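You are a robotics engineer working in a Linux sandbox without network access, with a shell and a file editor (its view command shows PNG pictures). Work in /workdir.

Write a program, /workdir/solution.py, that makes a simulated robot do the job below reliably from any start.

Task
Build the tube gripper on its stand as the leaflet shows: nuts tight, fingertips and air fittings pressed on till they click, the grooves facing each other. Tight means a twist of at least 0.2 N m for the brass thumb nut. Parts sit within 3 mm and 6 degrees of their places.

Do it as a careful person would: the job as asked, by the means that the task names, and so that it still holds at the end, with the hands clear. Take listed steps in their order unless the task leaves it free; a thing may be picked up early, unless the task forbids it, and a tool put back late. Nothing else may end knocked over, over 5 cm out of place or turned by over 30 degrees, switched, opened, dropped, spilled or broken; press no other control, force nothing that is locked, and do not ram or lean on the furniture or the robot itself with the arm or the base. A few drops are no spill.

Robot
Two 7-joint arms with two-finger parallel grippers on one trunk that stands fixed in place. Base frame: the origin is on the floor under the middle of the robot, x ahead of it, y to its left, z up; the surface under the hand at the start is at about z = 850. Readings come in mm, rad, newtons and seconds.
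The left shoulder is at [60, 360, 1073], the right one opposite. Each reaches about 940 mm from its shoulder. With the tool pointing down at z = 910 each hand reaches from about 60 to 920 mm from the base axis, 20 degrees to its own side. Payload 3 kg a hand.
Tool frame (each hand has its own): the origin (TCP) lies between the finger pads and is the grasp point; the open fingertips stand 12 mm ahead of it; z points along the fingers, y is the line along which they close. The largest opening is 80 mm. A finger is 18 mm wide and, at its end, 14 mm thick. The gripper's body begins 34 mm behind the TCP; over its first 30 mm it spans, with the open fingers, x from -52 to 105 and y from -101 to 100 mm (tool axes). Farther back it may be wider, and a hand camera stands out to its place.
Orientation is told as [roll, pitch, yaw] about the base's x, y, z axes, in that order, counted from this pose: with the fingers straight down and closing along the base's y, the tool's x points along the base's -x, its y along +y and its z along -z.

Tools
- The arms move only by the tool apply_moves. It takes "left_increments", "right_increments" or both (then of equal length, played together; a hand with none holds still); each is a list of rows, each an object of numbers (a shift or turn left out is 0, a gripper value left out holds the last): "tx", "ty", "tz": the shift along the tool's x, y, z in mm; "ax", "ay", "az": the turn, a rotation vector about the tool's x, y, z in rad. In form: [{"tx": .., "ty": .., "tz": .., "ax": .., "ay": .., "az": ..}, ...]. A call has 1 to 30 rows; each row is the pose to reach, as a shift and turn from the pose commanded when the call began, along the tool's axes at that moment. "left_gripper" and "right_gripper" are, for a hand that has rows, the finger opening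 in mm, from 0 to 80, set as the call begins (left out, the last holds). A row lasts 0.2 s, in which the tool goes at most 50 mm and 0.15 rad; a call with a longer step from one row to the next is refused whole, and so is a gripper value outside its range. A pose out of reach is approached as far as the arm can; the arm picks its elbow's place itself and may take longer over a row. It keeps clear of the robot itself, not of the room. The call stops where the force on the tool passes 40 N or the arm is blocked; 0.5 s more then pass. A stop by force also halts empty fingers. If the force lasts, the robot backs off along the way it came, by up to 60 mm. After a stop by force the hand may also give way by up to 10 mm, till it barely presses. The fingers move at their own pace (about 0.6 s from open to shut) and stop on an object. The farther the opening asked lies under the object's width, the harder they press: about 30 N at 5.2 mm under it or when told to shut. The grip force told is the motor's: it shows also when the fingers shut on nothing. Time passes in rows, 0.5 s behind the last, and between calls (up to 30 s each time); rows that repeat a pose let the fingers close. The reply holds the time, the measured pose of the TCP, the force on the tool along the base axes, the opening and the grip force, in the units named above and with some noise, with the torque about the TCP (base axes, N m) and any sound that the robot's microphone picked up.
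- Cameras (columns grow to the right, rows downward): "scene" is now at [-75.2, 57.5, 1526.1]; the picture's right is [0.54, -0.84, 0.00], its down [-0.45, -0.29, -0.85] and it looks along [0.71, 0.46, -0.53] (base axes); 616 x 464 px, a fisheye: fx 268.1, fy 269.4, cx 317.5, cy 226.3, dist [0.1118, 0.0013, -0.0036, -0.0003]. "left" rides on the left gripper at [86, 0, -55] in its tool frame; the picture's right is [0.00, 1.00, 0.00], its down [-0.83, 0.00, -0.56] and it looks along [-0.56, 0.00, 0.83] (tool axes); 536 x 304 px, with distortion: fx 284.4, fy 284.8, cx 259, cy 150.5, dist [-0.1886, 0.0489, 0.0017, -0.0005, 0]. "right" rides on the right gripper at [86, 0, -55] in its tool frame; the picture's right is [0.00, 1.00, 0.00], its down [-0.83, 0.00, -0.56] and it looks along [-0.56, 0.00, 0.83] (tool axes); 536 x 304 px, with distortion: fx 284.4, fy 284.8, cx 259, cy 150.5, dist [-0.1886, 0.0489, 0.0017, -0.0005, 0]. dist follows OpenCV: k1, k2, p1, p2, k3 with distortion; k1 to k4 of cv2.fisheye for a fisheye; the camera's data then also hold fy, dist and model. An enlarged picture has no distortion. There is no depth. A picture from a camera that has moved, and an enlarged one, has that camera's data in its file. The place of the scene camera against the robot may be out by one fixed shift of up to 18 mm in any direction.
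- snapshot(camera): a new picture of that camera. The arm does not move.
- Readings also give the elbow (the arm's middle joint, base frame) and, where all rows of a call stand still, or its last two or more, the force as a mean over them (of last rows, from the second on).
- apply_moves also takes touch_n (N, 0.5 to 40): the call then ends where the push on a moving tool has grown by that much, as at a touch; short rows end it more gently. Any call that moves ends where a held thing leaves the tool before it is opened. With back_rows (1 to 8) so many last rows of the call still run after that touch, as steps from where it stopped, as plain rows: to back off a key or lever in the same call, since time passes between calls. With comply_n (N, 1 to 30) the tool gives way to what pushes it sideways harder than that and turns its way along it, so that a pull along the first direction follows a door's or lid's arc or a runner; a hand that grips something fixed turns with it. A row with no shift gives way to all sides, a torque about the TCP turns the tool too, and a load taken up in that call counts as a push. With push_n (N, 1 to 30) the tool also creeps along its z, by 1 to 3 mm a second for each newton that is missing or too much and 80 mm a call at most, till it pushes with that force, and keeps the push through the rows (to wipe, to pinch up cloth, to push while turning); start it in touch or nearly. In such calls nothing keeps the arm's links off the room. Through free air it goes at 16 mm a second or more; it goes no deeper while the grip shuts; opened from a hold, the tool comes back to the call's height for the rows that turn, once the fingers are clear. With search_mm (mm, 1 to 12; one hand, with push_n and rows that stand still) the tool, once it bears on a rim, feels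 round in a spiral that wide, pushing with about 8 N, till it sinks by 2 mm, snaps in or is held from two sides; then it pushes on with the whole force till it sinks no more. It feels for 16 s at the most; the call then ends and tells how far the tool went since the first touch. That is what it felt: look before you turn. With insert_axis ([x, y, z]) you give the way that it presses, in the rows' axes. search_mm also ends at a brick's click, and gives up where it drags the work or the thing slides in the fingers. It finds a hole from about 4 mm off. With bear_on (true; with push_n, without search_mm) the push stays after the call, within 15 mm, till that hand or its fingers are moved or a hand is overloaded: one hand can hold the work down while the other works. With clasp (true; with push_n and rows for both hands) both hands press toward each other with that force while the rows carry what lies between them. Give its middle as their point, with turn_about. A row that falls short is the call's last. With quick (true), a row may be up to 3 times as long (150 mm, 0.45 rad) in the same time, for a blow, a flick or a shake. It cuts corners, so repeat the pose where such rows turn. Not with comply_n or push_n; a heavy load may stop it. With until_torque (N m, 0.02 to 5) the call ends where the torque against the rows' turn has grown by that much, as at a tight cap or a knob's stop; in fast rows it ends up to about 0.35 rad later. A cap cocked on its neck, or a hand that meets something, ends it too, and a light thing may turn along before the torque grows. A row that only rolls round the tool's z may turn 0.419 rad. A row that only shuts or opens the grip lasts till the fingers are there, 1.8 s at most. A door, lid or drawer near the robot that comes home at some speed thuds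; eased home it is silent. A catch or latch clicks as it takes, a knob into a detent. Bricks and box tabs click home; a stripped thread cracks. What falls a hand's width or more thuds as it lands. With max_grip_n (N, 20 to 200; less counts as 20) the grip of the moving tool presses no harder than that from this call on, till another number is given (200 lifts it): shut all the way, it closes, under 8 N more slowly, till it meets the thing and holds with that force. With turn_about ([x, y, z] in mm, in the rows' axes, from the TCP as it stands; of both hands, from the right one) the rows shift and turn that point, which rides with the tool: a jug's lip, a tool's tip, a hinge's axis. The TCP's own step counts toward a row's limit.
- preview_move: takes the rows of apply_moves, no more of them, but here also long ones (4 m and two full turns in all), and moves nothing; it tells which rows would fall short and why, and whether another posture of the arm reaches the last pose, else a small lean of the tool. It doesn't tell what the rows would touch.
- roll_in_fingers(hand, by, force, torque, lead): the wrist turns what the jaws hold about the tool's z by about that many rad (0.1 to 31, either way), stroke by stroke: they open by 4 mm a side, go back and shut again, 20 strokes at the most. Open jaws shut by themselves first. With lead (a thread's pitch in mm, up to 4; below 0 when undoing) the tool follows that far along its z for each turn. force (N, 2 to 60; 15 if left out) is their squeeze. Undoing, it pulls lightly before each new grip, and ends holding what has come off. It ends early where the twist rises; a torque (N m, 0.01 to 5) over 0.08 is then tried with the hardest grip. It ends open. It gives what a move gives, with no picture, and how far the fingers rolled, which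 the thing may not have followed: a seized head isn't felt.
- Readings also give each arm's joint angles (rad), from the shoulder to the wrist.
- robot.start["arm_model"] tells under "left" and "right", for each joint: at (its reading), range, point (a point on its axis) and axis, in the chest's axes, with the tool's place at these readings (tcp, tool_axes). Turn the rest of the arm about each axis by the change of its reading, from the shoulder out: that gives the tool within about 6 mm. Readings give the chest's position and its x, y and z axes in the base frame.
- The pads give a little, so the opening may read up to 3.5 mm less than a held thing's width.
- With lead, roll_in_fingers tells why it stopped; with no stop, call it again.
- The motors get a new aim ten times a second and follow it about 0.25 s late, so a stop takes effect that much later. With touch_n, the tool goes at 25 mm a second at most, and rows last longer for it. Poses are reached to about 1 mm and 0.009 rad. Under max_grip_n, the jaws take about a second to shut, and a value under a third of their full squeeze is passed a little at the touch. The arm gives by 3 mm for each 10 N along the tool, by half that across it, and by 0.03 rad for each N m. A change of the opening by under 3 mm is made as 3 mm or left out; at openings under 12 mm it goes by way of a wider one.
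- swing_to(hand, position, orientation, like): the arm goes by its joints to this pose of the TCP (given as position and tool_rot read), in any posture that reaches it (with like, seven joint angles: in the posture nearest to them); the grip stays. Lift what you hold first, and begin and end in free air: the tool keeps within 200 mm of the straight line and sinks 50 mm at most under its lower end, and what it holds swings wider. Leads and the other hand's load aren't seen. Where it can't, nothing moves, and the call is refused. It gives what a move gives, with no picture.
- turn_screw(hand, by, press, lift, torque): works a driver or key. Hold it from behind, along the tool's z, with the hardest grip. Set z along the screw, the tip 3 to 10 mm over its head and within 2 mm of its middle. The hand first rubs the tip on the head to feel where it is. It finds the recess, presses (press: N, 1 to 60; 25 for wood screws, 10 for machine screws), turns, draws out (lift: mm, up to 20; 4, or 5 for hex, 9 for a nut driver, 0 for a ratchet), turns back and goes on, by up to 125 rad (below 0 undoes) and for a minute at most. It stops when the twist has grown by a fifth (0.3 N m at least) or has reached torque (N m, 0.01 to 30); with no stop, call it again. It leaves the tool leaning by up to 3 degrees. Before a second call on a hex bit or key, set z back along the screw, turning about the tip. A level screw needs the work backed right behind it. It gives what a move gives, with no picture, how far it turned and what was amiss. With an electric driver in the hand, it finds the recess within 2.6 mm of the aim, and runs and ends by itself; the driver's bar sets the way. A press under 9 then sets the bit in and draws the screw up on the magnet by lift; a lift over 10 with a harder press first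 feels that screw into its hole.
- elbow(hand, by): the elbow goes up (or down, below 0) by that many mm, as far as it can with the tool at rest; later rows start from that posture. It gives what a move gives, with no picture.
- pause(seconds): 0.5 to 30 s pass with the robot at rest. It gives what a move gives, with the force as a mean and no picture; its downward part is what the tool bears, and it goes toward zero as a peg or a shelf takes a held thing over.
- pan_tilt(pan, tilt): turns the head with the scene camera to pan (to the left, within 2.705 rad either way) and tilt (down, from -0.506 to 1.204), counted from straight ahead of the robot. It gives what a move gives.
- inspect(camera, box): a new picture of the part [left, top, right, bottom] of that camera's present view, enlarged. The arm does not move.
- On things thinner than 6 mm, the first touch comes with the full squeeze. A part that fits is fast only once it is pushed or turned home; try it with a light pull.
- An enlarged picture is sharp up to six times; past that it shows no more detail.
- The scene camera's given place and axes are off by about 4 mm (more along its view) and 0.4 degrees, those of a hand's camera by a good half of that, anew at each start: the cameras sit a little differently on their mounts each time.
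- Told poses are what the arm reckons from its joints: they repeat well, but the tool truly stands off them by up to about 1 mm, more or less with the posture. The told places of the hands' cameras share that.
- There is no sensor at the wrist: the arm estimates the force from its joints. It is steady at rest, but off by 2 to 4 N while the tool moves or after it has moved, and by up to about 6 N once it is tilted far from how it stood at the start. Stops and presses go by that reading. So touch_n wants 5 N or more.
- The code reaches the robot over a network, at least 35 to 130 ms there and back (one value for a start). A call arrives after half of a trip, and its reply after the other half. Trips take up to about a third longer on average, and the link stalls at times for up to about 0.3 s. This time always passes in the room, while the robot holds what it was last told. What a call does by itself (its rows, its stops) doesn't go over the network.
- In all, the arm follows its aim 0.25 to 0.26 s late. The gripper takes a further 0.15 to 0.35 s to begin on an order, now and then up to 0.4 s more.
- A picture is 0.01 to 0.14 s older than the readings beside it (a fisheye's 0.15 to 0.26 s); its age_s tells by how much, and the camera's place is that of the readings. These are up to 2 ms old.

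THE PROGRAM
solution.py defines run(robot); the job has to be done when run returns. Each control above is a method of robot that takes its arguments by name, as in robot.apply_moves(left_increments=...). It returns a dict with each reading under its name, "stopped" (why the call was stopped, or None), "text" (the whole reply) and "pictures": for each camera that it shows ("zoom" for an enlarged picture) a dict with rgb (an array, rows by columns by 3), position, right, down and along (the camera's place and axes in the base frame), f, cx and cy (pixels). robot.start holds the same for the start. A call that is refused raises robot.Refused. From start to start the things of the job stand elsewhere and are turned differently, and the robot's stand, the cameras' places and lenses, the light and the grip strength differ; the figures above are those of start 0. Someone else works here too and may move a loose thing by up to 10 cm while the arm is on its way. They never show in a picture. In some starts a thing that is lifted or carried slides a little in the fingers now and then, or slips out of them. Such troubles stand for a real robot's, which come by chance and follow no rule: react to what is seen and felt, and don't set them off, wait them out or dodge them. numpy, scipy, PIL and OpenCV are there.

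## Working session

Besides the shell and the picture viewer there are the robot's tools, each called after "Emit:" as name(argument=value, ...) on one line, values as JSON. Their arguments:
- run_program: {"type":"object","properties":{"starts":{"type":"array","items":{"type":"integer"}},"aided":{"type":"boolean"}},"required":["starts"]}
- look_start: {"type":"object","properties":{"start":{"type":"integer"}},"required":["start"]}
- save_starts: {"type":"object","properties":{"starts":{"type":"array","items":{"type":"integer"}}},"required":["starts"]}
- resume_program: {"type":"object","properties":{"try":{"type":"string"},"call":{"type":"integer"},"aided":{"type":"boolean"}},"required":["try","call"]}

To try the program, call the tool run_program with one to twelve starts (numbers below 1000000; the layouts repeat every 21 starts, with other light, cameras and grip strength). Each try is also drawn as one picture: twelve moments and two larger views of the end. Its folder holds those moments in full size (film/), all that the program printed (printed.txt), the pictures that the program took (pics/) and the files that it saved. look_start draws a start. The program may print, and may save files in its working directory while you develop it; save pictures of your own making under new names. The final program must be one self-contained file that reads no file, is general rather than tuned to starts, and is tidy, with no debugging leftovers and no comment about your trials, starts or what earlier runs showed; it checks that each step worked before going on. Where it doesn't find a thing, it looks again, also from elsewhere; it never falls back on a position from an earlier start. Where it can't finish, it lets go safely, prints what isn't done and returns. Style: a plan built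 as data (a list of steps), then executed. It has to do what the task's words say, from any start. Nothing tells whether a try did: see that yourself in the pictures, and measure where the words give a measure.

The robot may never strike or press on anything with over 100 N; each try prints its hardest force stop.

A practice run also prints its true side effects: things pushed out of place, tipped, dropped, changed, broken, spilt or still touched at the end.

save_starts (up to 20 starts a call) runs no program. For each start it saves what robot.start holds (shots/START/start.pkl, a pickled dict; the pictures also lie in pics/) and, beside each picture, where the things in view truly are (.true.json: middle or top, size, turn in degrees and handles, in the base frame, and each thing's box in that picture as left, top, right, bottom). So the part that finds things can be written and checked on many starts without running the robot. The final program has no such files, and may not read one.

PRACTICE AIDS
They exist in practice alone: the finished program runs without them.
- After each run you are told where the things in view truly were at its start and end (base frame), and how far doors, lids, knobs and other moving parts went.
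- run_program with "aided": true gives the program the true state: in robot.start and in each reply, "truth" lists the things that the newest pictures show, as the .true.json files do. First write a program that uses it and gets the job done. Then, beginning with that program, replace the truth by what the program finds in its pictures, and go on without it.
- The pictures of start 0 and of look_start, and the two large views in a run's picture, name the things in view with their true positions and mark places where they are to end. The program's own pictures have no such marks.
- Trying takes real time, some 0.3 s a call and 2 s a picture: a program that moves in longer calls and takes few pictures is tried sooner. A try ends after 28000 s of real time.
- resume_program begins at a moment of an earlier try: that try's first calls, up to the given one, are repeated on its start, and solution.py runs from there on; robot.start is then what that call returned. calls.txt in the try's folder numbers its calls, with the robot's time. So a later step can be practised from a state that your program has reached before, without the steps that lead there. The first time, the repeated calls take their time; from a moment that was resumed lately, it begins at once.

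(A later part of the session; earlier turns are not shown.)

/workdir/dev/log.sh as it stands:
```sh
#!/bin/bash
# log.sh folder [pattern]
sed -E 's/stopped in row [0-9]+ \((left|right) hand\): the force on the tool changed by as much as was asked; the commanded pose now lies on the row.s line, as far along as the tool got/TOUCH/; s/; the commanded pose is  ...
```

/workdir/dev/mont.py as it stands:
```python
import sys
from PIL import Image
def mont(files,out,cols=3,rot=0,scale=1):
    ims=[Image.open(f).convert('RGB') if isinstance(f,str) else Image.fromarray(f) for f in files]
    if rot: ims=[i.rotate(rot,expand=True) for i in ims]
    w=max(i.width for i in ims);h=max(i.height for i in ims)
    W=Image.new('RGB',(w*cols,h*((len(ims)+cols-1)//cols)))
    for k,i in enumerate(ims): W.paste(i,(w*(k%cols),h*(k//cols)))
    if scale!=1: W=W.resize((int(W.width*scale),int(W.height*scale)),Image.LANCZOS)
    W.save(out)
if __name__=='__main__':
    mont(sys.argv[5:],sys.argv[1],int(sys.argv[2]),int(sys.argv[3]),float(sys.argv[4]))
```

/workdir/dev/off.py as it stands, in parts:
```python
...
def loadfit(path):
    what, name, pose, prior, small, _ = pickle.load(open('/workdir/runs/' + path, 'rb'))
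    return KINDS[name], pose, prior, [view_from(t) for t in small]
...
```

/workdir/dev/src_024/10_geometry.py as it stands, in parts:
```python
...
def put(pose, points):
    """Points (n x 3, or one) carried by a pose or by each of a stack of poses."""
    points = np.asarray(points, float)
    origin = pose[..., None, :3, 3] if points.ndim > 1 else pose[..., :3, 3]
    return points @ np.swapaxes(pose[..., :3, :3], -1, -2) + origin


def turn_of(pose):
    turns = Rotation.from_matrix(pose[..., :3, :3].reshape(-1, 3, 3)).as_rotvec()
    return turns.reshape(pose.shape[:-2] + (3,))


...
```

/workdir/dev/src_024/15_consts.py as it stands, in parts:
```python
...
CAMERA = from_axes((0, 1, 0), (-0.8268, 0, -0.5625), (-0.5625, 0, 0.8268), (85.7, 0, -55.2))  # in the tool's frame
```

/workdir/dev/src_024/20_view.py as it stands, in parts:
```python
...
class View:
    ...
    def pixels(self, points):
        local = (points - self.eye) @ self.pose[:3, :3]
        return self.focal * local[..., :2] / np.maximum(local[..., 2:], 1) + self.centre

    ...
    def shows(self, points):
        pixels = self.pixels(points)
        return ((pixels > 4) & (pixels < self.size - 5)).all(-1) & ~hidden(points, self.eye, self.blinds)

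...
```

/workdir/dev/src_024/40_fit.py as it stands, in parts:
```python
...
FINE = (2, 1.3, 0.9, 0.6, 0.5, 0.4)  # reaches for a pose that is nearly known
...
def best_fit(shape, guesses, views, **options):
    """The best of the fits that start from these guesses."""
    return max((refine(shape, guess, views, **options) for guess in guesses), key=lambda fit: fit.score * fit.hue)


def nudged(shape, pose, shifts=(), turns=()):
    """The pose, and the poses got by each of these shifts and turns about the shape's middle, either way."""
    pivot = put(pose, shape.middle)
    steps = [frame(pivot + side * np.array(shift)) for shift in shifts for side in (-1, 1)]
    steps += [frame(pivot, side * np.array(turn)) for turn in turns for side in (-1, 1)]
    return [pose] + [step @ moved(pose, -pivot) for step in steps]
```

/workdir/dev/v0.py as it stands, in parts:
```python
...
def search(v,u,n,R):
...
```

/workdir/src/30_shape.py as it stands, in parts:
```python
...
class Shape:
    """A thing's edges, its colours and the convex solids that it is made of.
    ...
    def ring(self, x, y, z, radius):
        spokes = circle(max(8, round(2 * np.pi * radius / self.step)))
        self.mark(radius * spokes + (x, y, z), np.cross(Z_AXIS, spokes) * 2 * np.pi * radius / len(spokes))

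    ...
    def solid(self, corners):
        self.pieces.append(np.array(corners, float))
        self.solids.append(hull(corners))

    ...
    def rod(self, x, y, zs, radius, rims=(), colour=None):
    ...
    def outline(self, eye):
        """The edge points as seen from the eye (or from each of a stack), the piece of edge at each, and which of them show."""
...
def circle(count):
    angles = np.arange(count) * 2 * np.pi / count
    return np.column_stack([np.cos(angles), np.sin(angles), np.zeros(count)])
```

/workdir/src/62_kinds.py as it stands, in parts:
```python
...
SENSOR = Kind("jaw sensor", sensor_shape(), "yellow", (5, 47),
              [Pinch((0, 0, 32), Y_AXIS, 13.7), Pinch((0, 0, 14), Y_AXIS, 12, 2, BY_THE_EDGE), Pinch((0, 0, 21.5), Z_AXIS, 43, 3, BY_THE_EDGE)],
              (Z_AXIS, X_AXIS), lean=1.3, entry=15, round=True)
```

```bash
cd /workdir; W=210 dev/log.sh 026_start18 | sed -n 12,26p;  W=150 dev/log.sh 026_start18 | sed -n 46,75p; W=210 dev/log.sh 026_start2 | grep -A3 "left jaw sensor"
```

```text
 91 92s likely air fitting [(0.64, [553.0, 286.0]), (0.01, [505.0, -12.0]), (0.0, [860.0, 127.0]), (0.0, [854.0, 150.0])]
 91 92s likely jaw sensor [(0.68, [610.0, -89.0]), (0.61, [565.0, 84.0]), (0.2, [760.0, -23.0]), (0.17, [862.0, 102.0])]
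 91 92s ===== thumb nut out from behind the stand
 101 110s examine left thumb nut 0.73 score 47 at [743.1 175.6 866.7] up [0.01 0.01 1. ] low 858.6
 101 110s future cost 0.44
 101 110s future cost 0.44
 109 122s ===== fingertip out from behind the stand
 120 135s examine left fingertip 0.93 score 73 at [801.6 213.6 861. ] up [-0. -0. 1.] low 849.9
 120 135s future cost 0.98
 120 135s future cost 0.98
 127 142s ===== body on the stand
 127 142s likely gripper body [(0.62, [709.0, 433.0]), (0.16, [628.0, 653.0]), (0.14, [612.0, -91.0]), (0.13, [596.0, -319.0])]
 128 145s HOP None [142.78 -147.17 33.28] [0.15 -0. -1.54] [0.12 1.16 0.45 0.1 -0.53 1.94 -1.15] [-0.08 0.2 -0.02 1.77 0.02 1.27 0.15]
 128 145s by way of home
 131 148s HOP None [373.7 -197.63 -81.02] [0.05 -0.09 -1.27] [0.11 1.15 0.49 0.11 -0.56 1.95 -1.14] [-0.2 -0.58 -0.07 2.3 -0.04 1.42 -0.26]
 143 162s BLOCKED
 143 162s likely gripper body [(0.62, [709.0, 433.0]), (0.16, [628.0, 653.0]), (0.14, [612.0, -91.0]), (0.13, [596.0, -319.0])]
 144 164s HOP None [22.2 -157.65 53.43] [-0.18 0.02 1.62] [0.04 1.15 1.14 0.13 -1.18 2.01 -1.11] [-0.1 0.45 -0.02 1.45 -0. 1.15 -3. ]
 144 164s by way of home
 146 166s HOP None [364.4 -177.63 -61.02] [0.04 -0.1 -1.24] [0.05 1.14 1.14 0.12 -1.18 2.02 -1.11] [-0.2 -0.58 -0.07 2.3 -0.04 1.42 -0.26]
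 146 166s by way of home
 146 166s BLOCKED
 146 166s likely gripper body [(0.62, [709.0, 433.0]), (0.16, [628.0, 653.0]), (0.14, [612.0, -91.0]), (0.13, [596.0, -319.0])]
 147 168s HOP None [204.19 -174.86 98.36] [-0.14 -0.42 -0.96] [0.05 1.15 1.23 0.11 -1.26 2.02 -1.1 ] [-0.17 -0.14 -0.06 2.41 0.28 0.58 -0.71]
 147 168s by way of home
 148 169s HOP None [362.5 -175.83 -59.82] [0.04 -0.1 -1.23] [0.05 1.15 1.22 0.1 -1.26 2.03 -1.11] [-0.2 -0.58 -0.07 2.3 -0.04 1.42 -0.26]
 148 169s by way of home
 148 169s BLOCKED
 148 169s likely gripper body [(0.62, [709.0, 433.0]), (0.16, [628.0, 653.0]), (0.14, [612.0, -91.0]), (0.13, [596.0, -319.0])]
 149 171s HOP None [168.54 -44.65 101.36] [-0.27 -0.31 -1.98] [0.04 1.15 1.32 0.11 -1.36 2.03 -1.07] [0.07 -0.04 0.02 2.27 -0.41 0.72 1.16]
 149 171s by way of home
 150 172s HOP None [361.4 -174.53 -57.62] [0.04 -0.1 -1.19] [0.05 1.15 1.32 0.1 -1.36 2.04 -1.07] [-0.2 -0.58 -0.07 2.3 -0.04 1.42 -0.26]
 150 172s by way of home
 150 172s BLOCKED
 150 172s likely gripper body [(0.62, [709.0, 433.0]), (0.16, [628.0, 653.0]), (0.14, [612.0, -91.0]), (0.13, [596.0, -319.0])]
 151 174s HOP None [106.93 -264.72 100.98] [-0.01 -0.45 0.12] [0.05 1.15 1.4 0.09 -1.44 2.04 -1.08] [-0.35 0.36 -0.07 1.68 0.4 1.2 -1.89]
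 151 174s by way of home
 152 175s HOP None [359.8 -170.93 -56.32] [0.03 -0.11 -1.19] [0.04 1.15 1.4 0.11 -1.43 2.05 -1.07] [-0.2 -0.58 -0.07 2.3 -0.04 1.42 -0.26]
 152 175s by way of home
 152 175s BLOCKED
 152 175s likely gripper body [(0.62, [709.0, 433.0]), (0.16, [628.0, 653.0]), (0.14, [612.0, -91.0]), (0.13, [596.0, -319.0])]
 154 179s HOP None [72.86 -118.1 53.42] [0.57 0.02 -2.72] [-0.18 1.13 1.46 0.45 -1.34 2.03 -0.68] [-0.14 0.3 -0.02 1.64 0.33 1.18 1.55]
 154 179s by way of home
 157 190s swung left [-0.21 -0.58 -0.07 2.3 -0.04 1.42 -0.26]
 168 206s examine left gripper body 0.65 score 328 at [709.1 434.3 890.2] up [-0.01 0.01 1. ] low 856.4
 862 1347s examine left jaw sensor 0.85 score 45 col 0.89 at [546.6 27.7 880.7] up [0. 0. 1.] low 859.2
 862 1347s move right final width 13.7 tcp in part [-6.2 0. 39.7] pick [-15. 60.] put [-15. 27.] to [644. 90. 880.] up [0. 0. 1.] cpu 64 mem 197
 867 1360s swung left [-0.21 -0.58 -0.07 2.3 -0.04 1.42 -0.26]
 871 1368s pregrasp jaw sensor 0.81 score 49 col 0.72 at [547.4 27.7 880.5] up [0. 0. 1.] low 859.0 d [0.83 -0.02 -0.01] [0.3 0.1 -0. ] deg
--
 889 1392s ===== left jaw sensor
 889 1392s likely jaw sensor [(0.82, [623.0, -252.0]), (0.37, [632.0, 464.0]), (0.01, [710.0, 468.0]), (0.01, [862.0, 92.0])]
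 899 1406s examine right jaw sensor 0.87 score 46 col 0.89 at [621. -250.8 872.3] up [0.01 0.01 1. ] low 850.7
 899 1406s move left final width 13.7 tcp in part [-0.5 0. 33.9] pick [-14. -55.] put [-15. -3.] to [650. 199. 879.] up [0. 0. 1.] cpu 68 mem 197
--
 944 1498s FAILED left jaw sensor found no clear way for the arm
FAILED left jaw sensor found no clear way for the arm
The gripper is built.
```

```bash
cd /workdir; ls runs/026_start2/fits | grep jpg | tail -12; python dev/mont.py /tmp/m.png 3 0 1 runs/026_start2/fits/09{07,17,19,28,30,41}_*.jpg
```

```text
0880_work.jpg
0882_in.jpg
0889_seat.jpg
0889_work.jpg
0899_examine.jpg
0907_pregrasp.jpg
0917_work.jpg
0919_in.jpg
0928_work.jpg
0930_in.jpg
0939_work.jpg
0941_in.jpg
```

View /tmp/m.png

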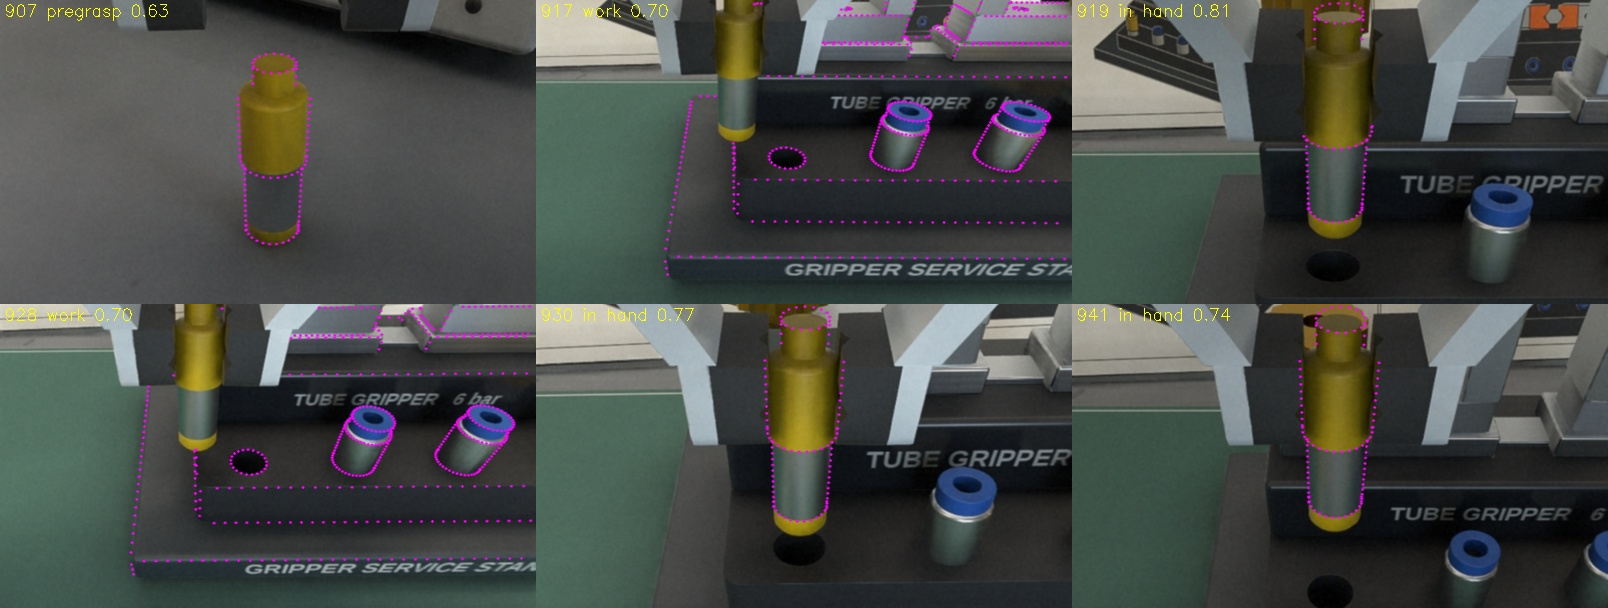

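```bash
cd /workdir; cat > dev/ins.py <<'EOF'
import re, sys, glob
kind = sys.argv[1]
for f in sorted(sum([glob.glob('/workdir/runs/%s_*/log.txt' % r) for r in sys.argv[2:]], [])):
    L = open(f).read().split('\n'); mv = ''
    for i, l in enumerate(L):
        if ' move ' in l: mv = re.sub(r'.*tcp in part (\[.*?\]).*put (\[.*?\]).*', r'\1\2', l)
        if 'in hand ' + kind in l and i + 1 < len(L) and ' room ' in L[i + 1]:
            m = re.search(r'share (\S+).* d (\[.*?\]) (\[.*?\]) deg', l)
            out = [re.sub(r'\s+', ' ', re.sub(r'^\s*\d+\s+\d+s ', '', x).split('|')[0].split('] [')[0]) for x in L[i + 1:i + 4] if re.search(r's (lower|search|room)', x)]
            print(f.split('/')[3][1:].replace('_start', '.'), l.split()[0], re.sub(r'\s+', ' ', ' '.join((mv,) + m.groups())), *out)
EOF
python dev/ins.py "jaw sensor" 023 024 025 026 | cut -c1-190
```

```text
23.1 911 [-0.2 0. 34. ][-5. -2.] 0.81 [-0.02 -0.3 -0.06] [-0.6 1.1 0. ] room 6.44 lower stopped in row 4 (left hand): the force on the tool changed by as much as was asked; the commanded pos
23.1 943 [-0.2 0. 34. ][-5. -1.] 0.83 [ 0.26 0.21 -0.58] [-0.8 2.7 0. ] room 5.99 lower stopped in row 4 (left hand): the force on the tool changed by as much as was asked; the commanded pos
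23.3 888 [-0.2 0. 34. ][-5. -0.] 0.78 [ 0.02 0.24 -0.64] [ 0.3 2.5 -0. ] room 6.27 lower stopped in row 5 (left hand): the force on the tool changed by as much as was asked; the commanded po
23.3 920 [-0.2 0. 34. ][-5. -1.] 0.82 [ 0.52 0.39 -1.36] [0.2 4.2 0. ] room 7.07 lower stopped in row 11 (left hand): the force on the tool changed by as much as was asked; the commanded pos
23.5 805 [-6.2 0. 39.7][-15. 30.] 0.85 [ 0.45 0.3 -1.1 ] [-1. 2.7 -0. ] room 11.72 lower None [-0.09 -0.42 -1.13
23.5 840 [-0.2 0. 34. ][-5. -0.] 0.81 [ 0.17 0.2 -0.21] [ 0.4 5.9 -0.1] room 6.08 lower stopped in row 9 (left hand): the force on the tool changed by as much as was asked; the commanded pos
23.7 1061 [-0.2 0. 34. ][-5. 0.] 0.80 [-0.38 0.26 -0.2 ] [ 0.5 -0.3 -0. ] room 6.66 lower None [0.57 0.35 0.13
23.7 1092 [-0.2 0. 34. ][-5. 0.] 0.80 [-0.14 0.22 -0.4 ] [ 0.1 -0.9 0. ] room 6.24 lower None [-0.55 0.26 0.23
23.9 922 [-0.2 0. 34. ][-5. 3.] 0.80 [-0.44 0.35 -0.65] [-1. 6.1 0. ] room 6.34 lower stopped in row 4 (left hand): the force on the tool changed by as much as was asked; the commanded pose 
23.9 965 [-0.2 0. 34. ][-5. 3.] 0.80 [ 0.23 -0.23 -1.67] [-0.3 4.1 0. ] room 6.62 lower None [-0.35 -0.21 -0.47
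24.11 926 [-0.2 0. 34. ][-5. 0.] 0.82 [-0.04 0.18 -0.01] [ 0.4 5.1 -0. ] room 5.26 lower None [-0.68 0.31 0.55
24.11 993 [ 9.8 0. 32.2][ 65. 149.] 0.91 [-0.6 0.3 0.13] [-0.2 0.5 -0. ] room 4.2 lower stopped in row 11 (right hand): the force on the tool changed by as much as was asked; the commanded p
24.12 832 [-6.2 0. 39.7][-15. 30.] 0.83 [ 0.31 0.26 -0.67] [ 0.2 -0.4 0. ] room 11.19 lower None [-0.8 -0.07 0.7 
24.12 869 [-6.2 0. 39.7][-15. -29.] 0.88 [ 0.57 -0.15 -0.33] [ 0.7 -0.9 0. ] room 10.63 lower None [-0.14 0.29 0.14
24.13 971 [-0.2 0. 34. ][-5. -1.] 0.81 [ 0.25 0.16 -0.27] [-0.1 4.9 -0. ] room 6.05 lower stopped in row 5 (left hand): the force on the tool changed by as much as was asked; the commanded p
24.13 1006 [-0.2 0. 34. ][-5. -1.] 0.78 [-0.44 -0.45 0.32] [ 0.5 0.4 -0. ] room 5.99 lower None [0.17 0.1 0.71
24.15 904 [ 9.7 0. 33.9][ 55. -165.] 0.98 [-0.19 0.06 -0.04] [ 0.2 -0.5 0. ] room 4.81 lower stopped in row 12 (left hand): the force on the tool changed by as much as was asked; the command
24.15 939 [ 6.8 0. 39.1][ 20. 150.] 0.84 [-0.29 -0.16 1.14] [ 1.5 2.2 -0. ] room 3.27 lower stopped in row 11 (right hand): the force on the tool changed by as much as was asked; the command
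24.8 792 [-0.2 0. 34. ][-5. 1.] 0.83 [ 0.1 0.21 -0.47] [ 0.2 -1. 0. ] room 7.67 lower stopped in row 11 (left hand): the force on the tool changed by as much as was asked; the commanded pose
24.8 833 [-0.2 0. 34. ][-5. 0.] 0.80 [ 0.11 0.19 -1.64] [ 0.8 3.9 -0. ] room 7.06 lower stopped in row 4 (left hand): the force on the tool changed by as much as was asked; the commanded pos
25.0 1157 [-6.2 0. 39.7][-15. 31.] 0.83 [ 0.75 0.26 -1.98] [-0.5 0.7 -0. ] room 12.45 lower None [ 0.32 -0.41 0.65
25.0 1193 [-6.8 0. 39.1][-20. -29.] 0.78 [ 0.28 -0.03 -2.25] [-0.7 -1.2 0. ] room 12.08 lower None [ 0.38 -0.39 -0.44
25.10 822 [-0.2 0. 34. ][-5. 0.] 0.78 [-0.34 -1.05 0.02] [-0.2 6.9 -0. ] room 5.4 lower stopped in row 6 (left hand): the force on the tool changed by as much as was asked; the commanded pos
25.10 854 [-0.2 0. 34. ][-5. 0.] 0.77 [-0.33 -0.75 -0.86] [ 0.2 7.7 -0. ] room 5.76 lower stopped in row 11 (left hand): the force on the tool changed by as much as was asked; the commanded 
25.11 900 [-6.2 0. 39.7][-15. 30.] 0.84 [-0.27 -0.19 0.2 ] [-0.4 0.2 0. ] room 10.2 lower stopped in row 12 (right hand): the force on the tool changed by as much as was asked; the commanded
25.11 935 [-6.2 0. 39.7][-15. -30.] 0.80 [ 0.16 -0.59 -0.3 ] [-0.1 0.7 0. ] room 11.13 lower None [-0.03 0.05 0.29
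25.16 1052 [-0.2 0. 34. ][-5. 1.] 0.77 [ 0.48 0.39 -0.72] [ 0.6 5.5 -0. ] room 5.78 lower stopped in row 4 (left hand): the force on the tool changed by as much as was asked; the commanded p
25.16 1096 [-0.2 0. 34. ][-5. 1.] 0.78 [ 0.06 0.06 -0.3 ] [-0. 5.3 0. ] room 6.2 lower stopped in row 5 (left hand): the force on the tool changed by as much as was asked; the commanded pose
25.17 834 [-0.2 0. 34. ][-5. -2.] 0.80 [-0.16 0.41 -0.17] [ 0.2 5.9 -0. ] room 5.46 lower stopped in row 5 (left hand): the force on the tool changed by as much as was asked; the commanded p
25.17 915 [-0.2 0. 34. ][-5. -2.] 0.82 [-0.2 -0.02 -0.12] [-0.3 0.3 0. ] room 5.5 lower stopped in row 5 (left hand): the force on the tool changed by as much as was asked; the commanded pos
26.14 940 [-0.2 0. 34. ][-5. 1.] 0.78 [-0.37 1.2 0.03] [-1.3 5.1 0.1] room 5.13 lower stopped in row 5 (left hand): the force on the tool changed by as much as was asked; the commanded pose 
26.14 982 [-0.2 0. 34. ][-5. 0.] 0.67 [-0.22 1.44 -0.07] [-0.7 6.5 0. ] room 5.59 lower stopped in row 4 (left hand): the force on the tool changed by as much as was asked; the commanded pos
26.18 1059 [-0.2 0. 34. ][-5. 0.] 0.83 [ 0.2 0.07 -1.49] [-0.9 5.3 0.1] room 8.03 lower stopped in row 6 (left hand): the force on the tool changed by as much as was asked; the commanded pos
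26.18 1091 [-0.2 0. 34. ][-5. -0.] 0.86 [ 0.45 -0.23 -0.99] [-0.3 2.6 0. ] room 6.72 lower stopped in row 4 (left hand): the force on the tool changed by as much as was asked; the commanded 
26.19 1085 [-6.2 0. 39.7][-15. 30.] 0.80 [ 0.59 0.77 -1.16] [-1.3 2.2 0. ] room 10.89 lower None [ 0.24 0.03 -0.56
26.19 1115 [-6.2 0. 39.7][-15. -30.] 0.75 [ 0.51 -0.81 -1.12] [ 1.7 2.1 -0. ] room 10.6 lower None [-0.01 -0.22 0.38
26.2 882 [-6.2 0. 39.7][-15. 27.] 0.85 [-0.16 -0.14 -0.69] [-0.1 0.8 -0. ] room 11.48 lower None [-0.69 -0.16 -0.16
26.2 919 [-0.5 0. 33.9][-15. -3.] 0.81 [0.15 0.02 0.82] [ -1. -10. -0.] room 5.41 lower stopped in row 8 (left hand): the force on the tool changed by as much as was asked; the commanded pos
26.2 930 [-0.5 0. 33.9][-15. -3.] 0.77 [ 0.28 -0.04 0.56] [ 0.2 -3.2 -0. ] room 5.53 lower stopped in row 7 (left hand): the force on the tool changed by as much as was asked; the commanded 
26.2 941 [-0.5 0. 33.9][-15. -3.] 0.74 [0.02 0.02 0.19] [-0.1 -3.2 -0. ] room -16.64
26.4 931 [-0.2 0. 34. ][-5. -0.] 0.80 [ 0.15 -0.06 0.3 ] [-0.1 -4.9 0. ] room 6.87 lower stopped in row 11 (right hand): the force on the tool changed by as much as was asked; the commanded 
26.4 1004 [ 8.2 0. 35.8][ 65. 149.] 0.93 [-0.04 0.46 0.02] [-0.4 -0.3 -0. ] room 7.35 lower None [0.2 0.33 1.55
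26.6 1116 [-8.8 0. 36.3][-40. 15.] 0.75 [0. 0.51 0.09] [ 0.2 2.1 -0. ] room 6.64 lower None [0.07 0.05 0.27
26.6 1157 [-6.2 0. 39.7][-15. -30.] 0.82 [ 0.58 -0.07 -1.92] [-0.3 0.9 0. ] room 11.71 lower None [0.14 0.06 0.63
```

```bash
cd /workdir/dev; cat > t20.py <<'EOF'
from off import *
ims = []
for f in ('026_start18/fits/1059_in', '025_start10/fits/0854_in', '026_start2/fits/0919_in'):
    kind, pose, prior, views = loadfit(f + '.pkl'); v = views[0]
    tool = v.pose @ inv(CAMERA)
    row = []
    for slack in (0.001, 0.08):
        fit = best_fit(kind.shape, nudged(kind.shape, prior, [2 * tool[:3, 2]]), views, slack=(0.6, 1, 0.8, 0.02, slack, 0.02), axes=tool[:3, :3], reaches=FINE[1:])
        print(f, slack, '%.2f %.1f' % (fit.share, fit.score), put(fit.pose, kind.shape.middle) - put(prior, kind.shape.middle), np.degrees(turn_of(fit.pose @ inv(prior))))
        im = cv2.resize(np.ascontiguousarray(v.image), None, fx=3, fy=3, interpolation=cv2.INTER_CUBIC)
        P, _, sh = kind.shape.outline(put(inv(fit.pose), v.eye)); P = put(fit.pose, P[sh]); u = v.pixels(P[v.shows(P)]) * 3 + 1
        for a in u: cv2.circle(im, tuple(np.round(a * 16).astype(int).tolist()), 20, (255, 0, 255), -1, cv2.LINE_AA, 4)
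        c = int(u[:, 0].mean()); row.append(im[:900, c - 140:c + 140][::-1, ::-1])
    ims += row
cv2.imwrite('/tmp/m.png', np.hstack(ims)[..., ::-1])
EOF
python t20.py
```

```text
026_start18/fits/1059_in 0.001 0.83 49.7 [ 0.41  0.09 -1.03] [-0.86  0.   -0.01]
026_start18/fits/1059_in 0.08 0.83 49.9 [ 0.2   0.07 -1.49] [-0.93  5.36  0.05]
025_start10/fits/0854_in 0.001 0.66 28.0 [-0.05 -0.55  0.35] [ 0.54  0.   -0.  ]
025_start10/fits/0854_in 0.08 0.70 31.6 [ 0.02 -0.56  0.46] [ 0.54 -1.14  0.01]
026_start2/fits/0919_in 0.001 0.70 28.3 [ 0.41 -0.03 -0.36] [-0.04  0.   -0.  ]
026_start2/fits/0919_in 0.08 0.74 32.9 [ 0.44 -0.04 -0.68] [ 0.21  2.55 -0.  ]
```

View /tmp/m.png

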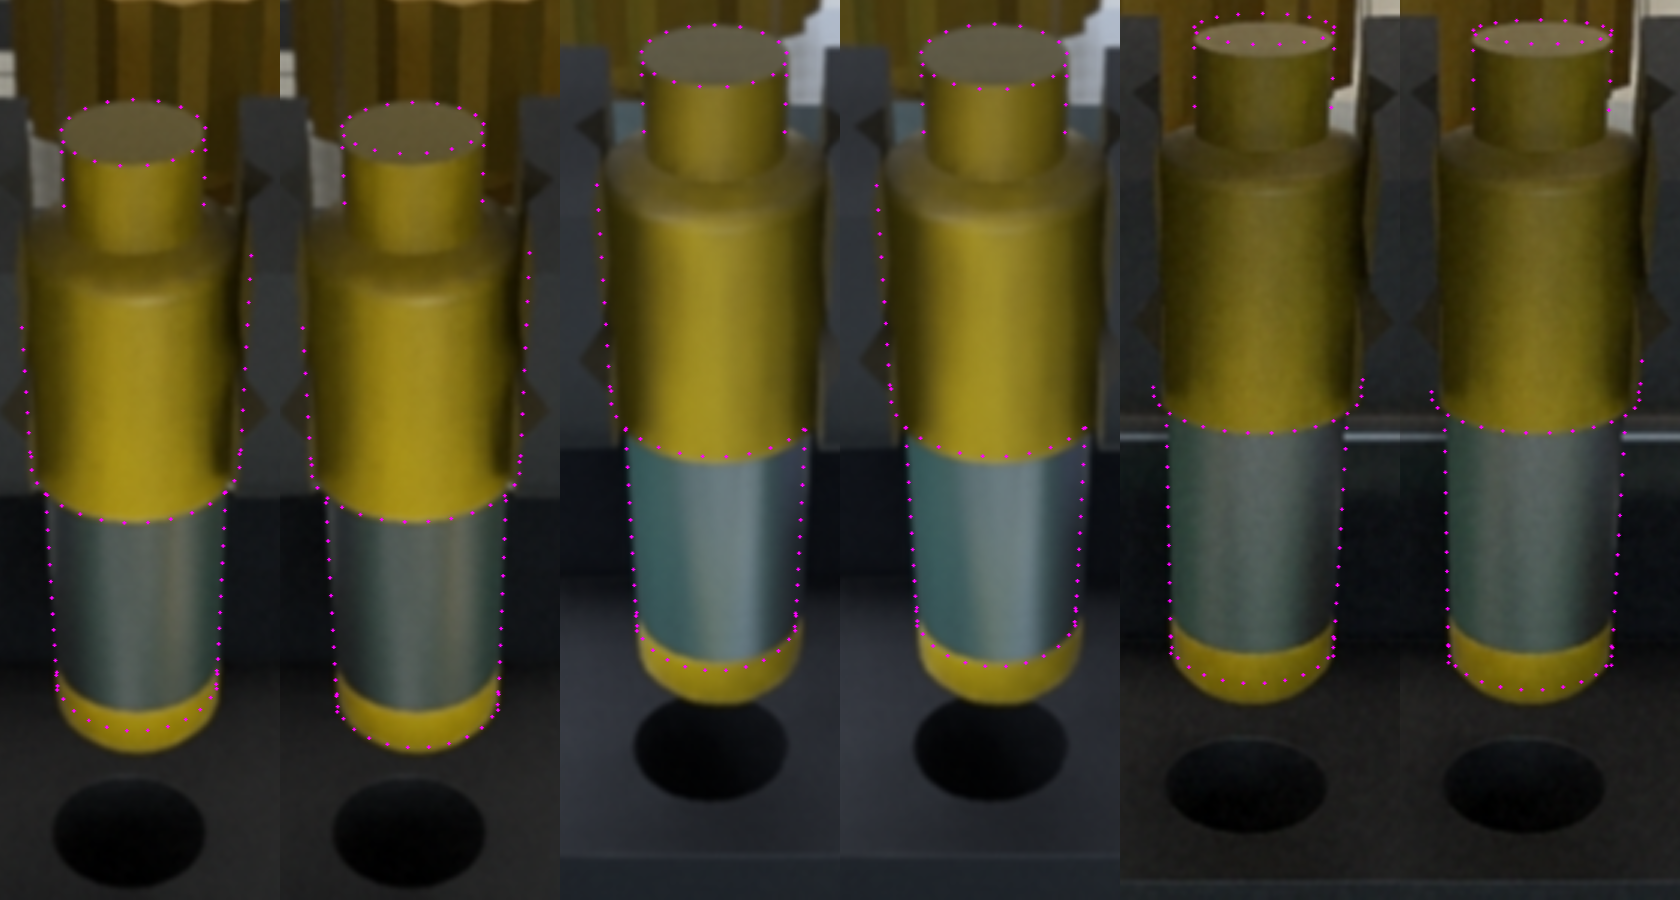

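```bash
cd /workdir/dev; cat > t21.py <<'EOF'
from off import *
import glob
def model(z1, z0, r0=6, top=43):
    shape = Shape(1.5)
    shape.rod(0, 0, (1.2, 22), 6)
    if z1: shape.ring(0, 0, z1, 6)
    if z0 is not None: shape.ring(0, 0, z0, r0)
    shape.solid(np.vstack([4.8 * circle(12) + (0, 0, z) for z in (0, 1.2)]))
    shape.rod(0, 0, (22, 37), 6.85, rims=(0,), colour="yellow")
    shape.rod(0, 0, (38, top), 4, rims=(1,), colour="yellow")
    return shape
data = []
for f in sorted(glob.glob('/workdir/runs/02[3-6]_*/fits/*_in.pkl')):
    kind, pose, prior, views = loadfit(f.replace('/workdir/runs/', ''))
    if kind is SENSOR and prior[2, 2] > .99: data.append((f, prior, views))
print(len(data))
def test(shape, slack=0.08):
    out = []
    for f, prior, views in data:
        tool = views[0].pose @ inv(CAMERA)
        fit = best_fit(shape, nudged(shape, prior, [2 * tool[:3, 2]], [0.15 * tool[:3, 1]]), views, slack=(0.6, 1, 0.8, 0.02, slack, 0.02), axes=tool[:3, :3], reaches=FINE[1:])
        out.append((fit.score, fit.share, np.degrees(turn_of(fit.pose @ inv(prior)) @ tool[:3, 1]), *((put(fit.pose, shape.middle) - put(prior, shape.middle)) @ tool[:3, :3])))
    out = np.array(out); return 'mean %s rms tilt %.1f big %d' % (out.mean(0), np.sqrt((out[:, 2] ** 2).mean()), (np.abs(out[:, 2]) > 3).sum())
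for a in ((3.2, None), (4, None), (4.5, None), (5, None), (4, 0), (4, 1), (4.5, 1), (4.5, 0), (5, 1), (5, 0), (4.5, .5), (4, .5)):
    print(a, test(model(*a)), flush=True)
EOF
python t21.py; cd ..; python dev/ins.py "air fitting" 024 025 026 | sed 's/stopped in row \([0-9]*\).*asked;[^[]*/T\1 /' | cut -c1-150
```

```text
44
(3.2, None) mean [44.49  0.81  1.74 -0.01  0.07  0.45] rms tilt 3.9 big 19
(4, None) mean [45.15  0.81 -2.12 -0.09  0.07 -0.02] rms tilt 3.8 big 24
(4.5, None) mean [47.97  0.84 -2.01 -0.13  0.06  0.02] rms tilt 2.6 big 12
(5, None) mean [51.47  0.87 -0.9  -0.14  0.08  0.23] rms tilt 1.6 big 2
(4, 0) mean [53.8   0.83 -3.22 -0.08  0.06 -0.21] rms tilt 3.6 big 27
(4, 1) mean [50.    0.8  -0.96 -0.11  0.06  0.2 ] rms tilt 1.8 big 1
(4.5, 1) mean [55.68  0.84 -1.27 -0.17  0.07  0.19] rms tilt 1.9 big 5
(4.5, 0) mean [55.18  0.84 -2.7  -0.06  0.06 -0.11] rms tilt 3.2 big 19
(5, 1) mean [60.12  0.88 -0.85 -0.16  0.07  0.26] rms tilt 1.6 big 1
(5, 0) mean [50.35  0.8  -1.46 -0.12  0.06  0.11] rms tilt 2.2 big 7
(4.5, 0.5) mean [57.16  0.85 -2.03 -0.15  0.06  0.04] rms tilt 2.5 big 12
(4, 0.5) mean [51.67  0.81 -2.26 -0.08  0.06 -0.04] rms tilt 2.7 big 16
24.11 794 [-8.8 0. 24.8][-40. -0.] 0.85 [ 0.46 -0.15 -1.05] [ 0.3 -1.1 0. ] room 3.98 lower None [0.44 0.31 0.19
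24.11 878 [-8.8 0. 24.8][-40. -0.] 0.82 [ 0.43 -0.29 -0.3 ] [ 0.1 2.7 -0. ] room 0.04 lower T9 [-0.36 -0.03 1.76
24.12 730 [-8.8 0. 24.8][-40. 0.] 0.83 [ 0.29 -0.01 0.12] [-0.2 1.4 -0. ] room -0.91 lower T9 [0.02 0.43 1.67
24.12 784 [ 8.5 0. 21.1][ 70. 151.] 0.77 [ 0.37 -0.12 -0.34] [-0.3 -0.5 0. ] room -1.76 lower T9 [-0.47 0.38 2.07
24.13 846 [ 8.5 0. 21.1][ 70. -166.] 0.58 [ 0.31 -0.17 -0.13] [ 0. -0. -0.] room -2.46 lower T9 [-0.16 -0.44 3.71
24.13 920 [ 8.5 0. 21.1][ 70. 149.] 0.83 [ 0.35 0.19 -0.23] [-0.5 -0.6 -0. ] room -1.73 lower T9 [0.67 0.21 1.98
24.15 762 [-8.8 0. 24.8][-40. -15.] 0.87 [ 0.37 -0.29 -0.29] [ 0.5 1.3 -0. ] room -0.4 lower T9 [0.11 0.02 1.15
24.15 848 [-8.8 0. 24.8][-40. 0.] 0.83 [ 0.43 -0.04 -0.25] [0.3 1.4 0. ] room -0.51 lower T8 [-0.1 0.05 1.53
24.8 696 [ 9.7 0. 22.4][ 55. -180.] 0.88 [-1.75 0.31 1.03] [ 0.1 2.2 -0. ] room -3.35 lower T6 [-0.8 0.41 6.51 search [-1.1 -0.99 4.31] 
24.8 742 [-9.5 0. 23.2][-50. 0.] 0.85 [ 0.55 0.52 -0.21] [ 0.2 0.1 -0. ] room -1.45 lower T9 [0.38 0.63 1.02
25.0 937 [-8.8 0. 24.8][-40. 1.] 0.72 [ 0.3 -0.37 -0.1 ] [-0.3 2.3 -0. ] room -0.61 lower T6 [-0.05 0.51 9.66 search [ 0.25 -1.49 0.76] 
25.0 1109 [-8.8 0. 24.8][-40. 1.] 0.84 [ 1.26 0.3 -1.16] [0. 0.4 0. ] room 0.41 lower None [0.45 0.53 0.97
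25.10 689 [-8.8 0. 24.8][-40. 15.] 0.83 [ 0.73 -0.34 0.02] [-0.2 0.2 -0. ] room -0.51 lower T9 [0.05 0.05 1.58
25.10 770 [-8.8 0. 24.8][-40. 0.] 0.85 [ 1.15 -0.24 -0.26] [ 0.3 0.9 -0. ] room -0.1 lower None [0.38 0.25 1.23
25.11 776 [-8.8 0. 24.8][-40. -1.] 0.85 [ 0.29 -0.09 -0.04] [ 0.2 -0.4 -0. ] room -0.03 lower T8 [ 0.84 -0.26 1.48
25.11 851 [-8.8 0. 24.8][-40. -0.] 0.79 [ 0.22 -0.18 -0.39] [-0.3 -1. -0. ] room 0.61 lower T9 [-0.13 0.04 1.19
25.16 727 [ 8.5 0. 21.1][ 70. -148.] 0.69 [ 0.54 0.27 -0.12] [ 2.6 -3.1 -0. ] room -1.44 lower T7 [-0.03 0.13 5.54 search [0.37 0.53 5.04] 
25.16 1002 [ 5.8 0. 28.5][ 60. 152.] 0.68 [ 1.48 -0.88 -1.2 ] [-1.7 -3. 0. ] room 4.31 lower T5 [-0.29 -0.28 9.73 search [ 1.71 -2.28 0.33] 
25.17 722 [-8.8 0. 24.8][-40. 12.] 0.82 [ 2.07 0.18 -2.69] [ 0. -0.9 -0. ] room 2.2 lower None [0.31 0.02 0.78
25.17 781 [ 8.5 0. 21.1][ 70. 178.] 0.78 [ 1.32 -0.55 -0.9 ] [-0.5 0.4 0. ] room -1.01 lower T6 [-0.26 0.48 9.05 search [ 0.44 -1.92 0.65] 
26.14 804 [-8.8 0. 24.8][-40. 1.] 0.83 [0.54 0.16 0.42] [ 0.2 -1.1 0. ] room -0.58 lower T9 [-0.95 0.88 2.26
26.14 887 [-8.8 0. 24.8][-40. 1.] 0.78 [ 0.21 -0.3 -0.42] [-0.6 4.1 0. ] room -1.2 lower T6 [ 0.45 -0.11 9.55 search [-1.65 0.79 0.75] 
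26.18 889 [-8.8 0. 24.8][-40. 15.] 0.86 [ 0.35 -0.17 0.03] [-0.7 0.8 0. ] room -0.2 lower T5 [0.72 0.38 9.03 search [-1.58 -0.92 1.23] 
26.18 1005 [-8.8 0. 24.8][-40. 0.] 0.81 [0.42 0.18 0.16] [ 0.6 0.4 -0. ] room -0.75 lower None [-0.4 0.29 1.15
26.19 929 [-8.8 0. 24.8][-40. 15.] 0.84 [ 0.35 0.1 -0.26] [-1. 2.7 -0. ] room -0.33 lower T5 [ 0.1 0.36 10.01 search [0.7 2.46 1.31] 
26.19 1038 [ 8.5 0. 21.1][ 70. 150.] 0.76 [ 0.96 -0.13 -1.02] [ 0.7 1.6 -0. ] room -0.5 lower None [0.37 0.12 0.44
26.2 764 [-8.8 0. 24.8][-40. 12.] 0.84 [ 0.51 -0.04 0.03] [-0.1 -0. -0. ] room -0.33 lower None [-0.99 0.09 1.8 
26.2 824 [-8.4 0. 23.1][-35. -3.] 0.88 [ 0.24 -0.31 -0.21] [-0. -0.5 0. ] room 1.57 lower T9 [-0.32 0.22 1.75
26.4 806 [ 8.5 0. 23.6][ 70. 164.] 0.75 [ 0.44 -0.04 -0.21] [ 0.3 -1.1 0. ] room 0.92 lower T9 [-0.27 0.23 2.08
26.4 886 [ 8.5 0. 23.6][ 70. 150.] 0.70 [ 0.32 -0.25 -0.21] [-0.1 -0.3 -0. ] room 0.82 lower T9 [ 0.46 -0.06 1.74
26.6 756 [ 8.5 0. 23.6][ 70. 179.] 0.72 [-0.14 0.44 -0.27] [ 0.3 -0.4 -0. ] room 1.33 lower T4 [ 0.47 -0.51 10.7  search [-1.03 2.29 1.2 ] 
26.6 995 [-8.8 0. 24.8][-40. -0.] 0.81 [ 0.52 0.03 -0.08] [-0.1 0.5 -0. ] room 3.78 lower None [-0.43 -0.46 1.15
```

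```bash
cd /workdir; W=200 dev/log.sh 026_start4 | sed -n '/body on the stand/,/right finger/p' | sed 's/stopped in row \([0-9]*\).*asked;[^[]*/T\1 /'; python dev/mont.py /tmp/m.png 3 0 1 runs/026_start4/fits/01{63,74,85}_*.jpg runs/026_start2/fits/01{75,93,96}_[is]*.jpg
```

```text
 113 125s ===== body on the stand
 113 125s likely gripper body [(0.72, [647.0, 242.0]), (0.18, [517.0, 86.0]), (0.16, [873.0, -407.0]), (0.15, [541.0, -424.0])]
 117 135s swung right [-0.2 -0.58 -0.07 2.3 -0.04 1.42 -0.26]
 127 147s examine left gripper body 0.74 score 437 at [647.1 242.6 889.8] up [0. 0. 1.] low 856.6
 127 147s move left final width 42.5 tcp in part [-0. 16. 34.] pick [-0. 70.] put [0. -90.] to [600. 52. 876.] up [0. 0. 1.] cpu 19 mem 177
 131 158s pregrasp gripper body 0.69 score 302 at [647.3 242.3 892.2] up [0.01 0.01 1. ] low 858.2 d [0.16 -0.33 -0.02] [0.6 0.1 -0.2] deg
 136 166s descent None [-0.13 -0.76 0.85] gap 43.9 42.5
 137 167s ASTRAY (array([632.81, 247.32, 930. ]),)
 147 179s examine left gripper body 0.77 score 471 at [648.9 242.8 889.6] up [0. 0. 1.] low 856.3
 147 179s move left final width 42.5 tcp in part [-0. 16. 34.] pick [-0. 70.] put [0. -90.] to [600. 52. 876.] up [0. 0. 1.] cpu 21 mem 177
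 151 189s pregrasp gripper body 0.67 score 280 at [648.5 242.8 892.3] up [-0.01 0.01 1. ] low 858.4 d [-0.4 -0.02 -0.03] [-0.2 0.8 -0.3] deg
 156 196s descent None [0.08 -0.1 -0.34] gap 43.9 42.5
 161 205s work 0.74 score 96 at [602.7 52.1 873.2] up [-0. 0. 1.] low 859.4 d [-1.17 0.35 -0.37] [0. -0. 0.1] deg
 163 206s in hand gripper body 0.37 score -22 at [598.7 52.6 934.5] up [-0.01 -0. 1. ] low 901.0 d [-0.16 0.12 -4.74] [0.5 0. 0.2] deg UNSURE
 163 206s room 23.07
 167 212s lower TOUCH [0.11 -0.52 7.3 ] [-0.6, -1.1, -4.0]
 168 217s search [-0.29 -0.42 7.4 ] | stopped in row 3 (left hand): it sank and bears again, or is held from two sides
 172 221s work 0.72 score 91 at [602.5 52.4 873.1] up [-0. 0. 1.] low 859.3 d [-0.18 0.32 -0.1 ] [0. 0. 0.] deg
 174 223s in hand gripper body 0.53 score 94 at [598.9 53.2 933.5] up [-0.01 -0.01 1. ] low 899.8 d [-0.06 -0.01 -5.61] [0.4 1. 0.2] deg UNSURE
 174 223s room 23.05
 178 227s lower TOUCH [0.39 -0.75 12.6 ] [4.3, -2.5, -5.5]
 179 233s search [0.89 -1.25 7.2 ] | stopped in row 3 (left hand): it sank and bears again, or is held from two sides
 183 236s work 0.74 score 94 at [602.6 52.1 873. ] up [-0. 0. 1.] low 859.2 d [0.08 -0.34 -0.08] [-0. -0. -0.1] deg
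 185 238s in hand gripper body 0.38 score -15 col 0.88 at [600.1 53.6 935.3] up [-0.01 -0.01 1. ] low 900.9 d [0.3 0.37 -4.5 ] [1. 0.8 0.2] deg UNSURE
 185 238s room 23.08
 187 242s lower TOUCH [-0.05 -0.26 7.33] [-0.2, -1.3, -4.3]
 188 247s search [-0.55 -0.26 7.43] | stopped in row 3 (left hand): it sank and bears again, or is held from two sides
 188 247s PUT BACK
 193 256s in hand gripper body 0.45 score 37 at [649.4 242.1 902.1] up [-0.01 -0.01 1. ] low 867.9 d [0.23 -0.23 -5.13] [-1.1 -0.6 -0.2] deg UNSURE
 206 272s examine left gripper body 0.74 score 442 at [648.9 242.6 889.7] up [0. 0.01 1. ] low 856.4
 206 272s move left final width 42.5 tcp in part [-0. 16. 34.] pick [-0. 70.] put [0. -90.] to [599. 52. 875.] up [-0. 0. 1.] cpu 24 mem 177
 210 282s pregrasp gripper body 0.70 score 311 at [649. 242.4 892.3] up [-0. 0.01 1. ] low 858.5 d [0.15 -0.19 -0.03] [-0.2 0.6 -0.3] deg
 215 289s descent None [0.53 0. 0.22] gap 43.9 42.5
 220 297s work 0.70 score 81 at [602.5 52.4 873.5] up [-0. 0. 1.] low 859.7 d [-0.11 0.32 0.49] [0. -0. 0.] deg
 222 299s in hand gripper body 0.76 score 262 at [599. 52.4 929.7] up [0.01 -0. 1. ] low 896.2 d [-0.62 0.57 -1.48] [-0.3 0.4 -0.2] deg
 222 299s room 23.73
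 226 305s lower TOUCH [0.07 -0.31 -0.33] [-0.3, -0.1, -4.7]
 229 308s work 0.70 score 100 at [603. 51.8 872.2] up [0. 0. 1.] low 858.4 d [0.56 -0.63 -1.27] [-0. 0. 0.1] deg
 229 308s seat gripper body 0.74 score 353 at [599.9 52. 907.7] up [-0.01 0. 1. ] low 873.8 d [0.25 0.19 0.53] [0.6 -0.2 -0.1] deg
 229 308s ===== right finger
```

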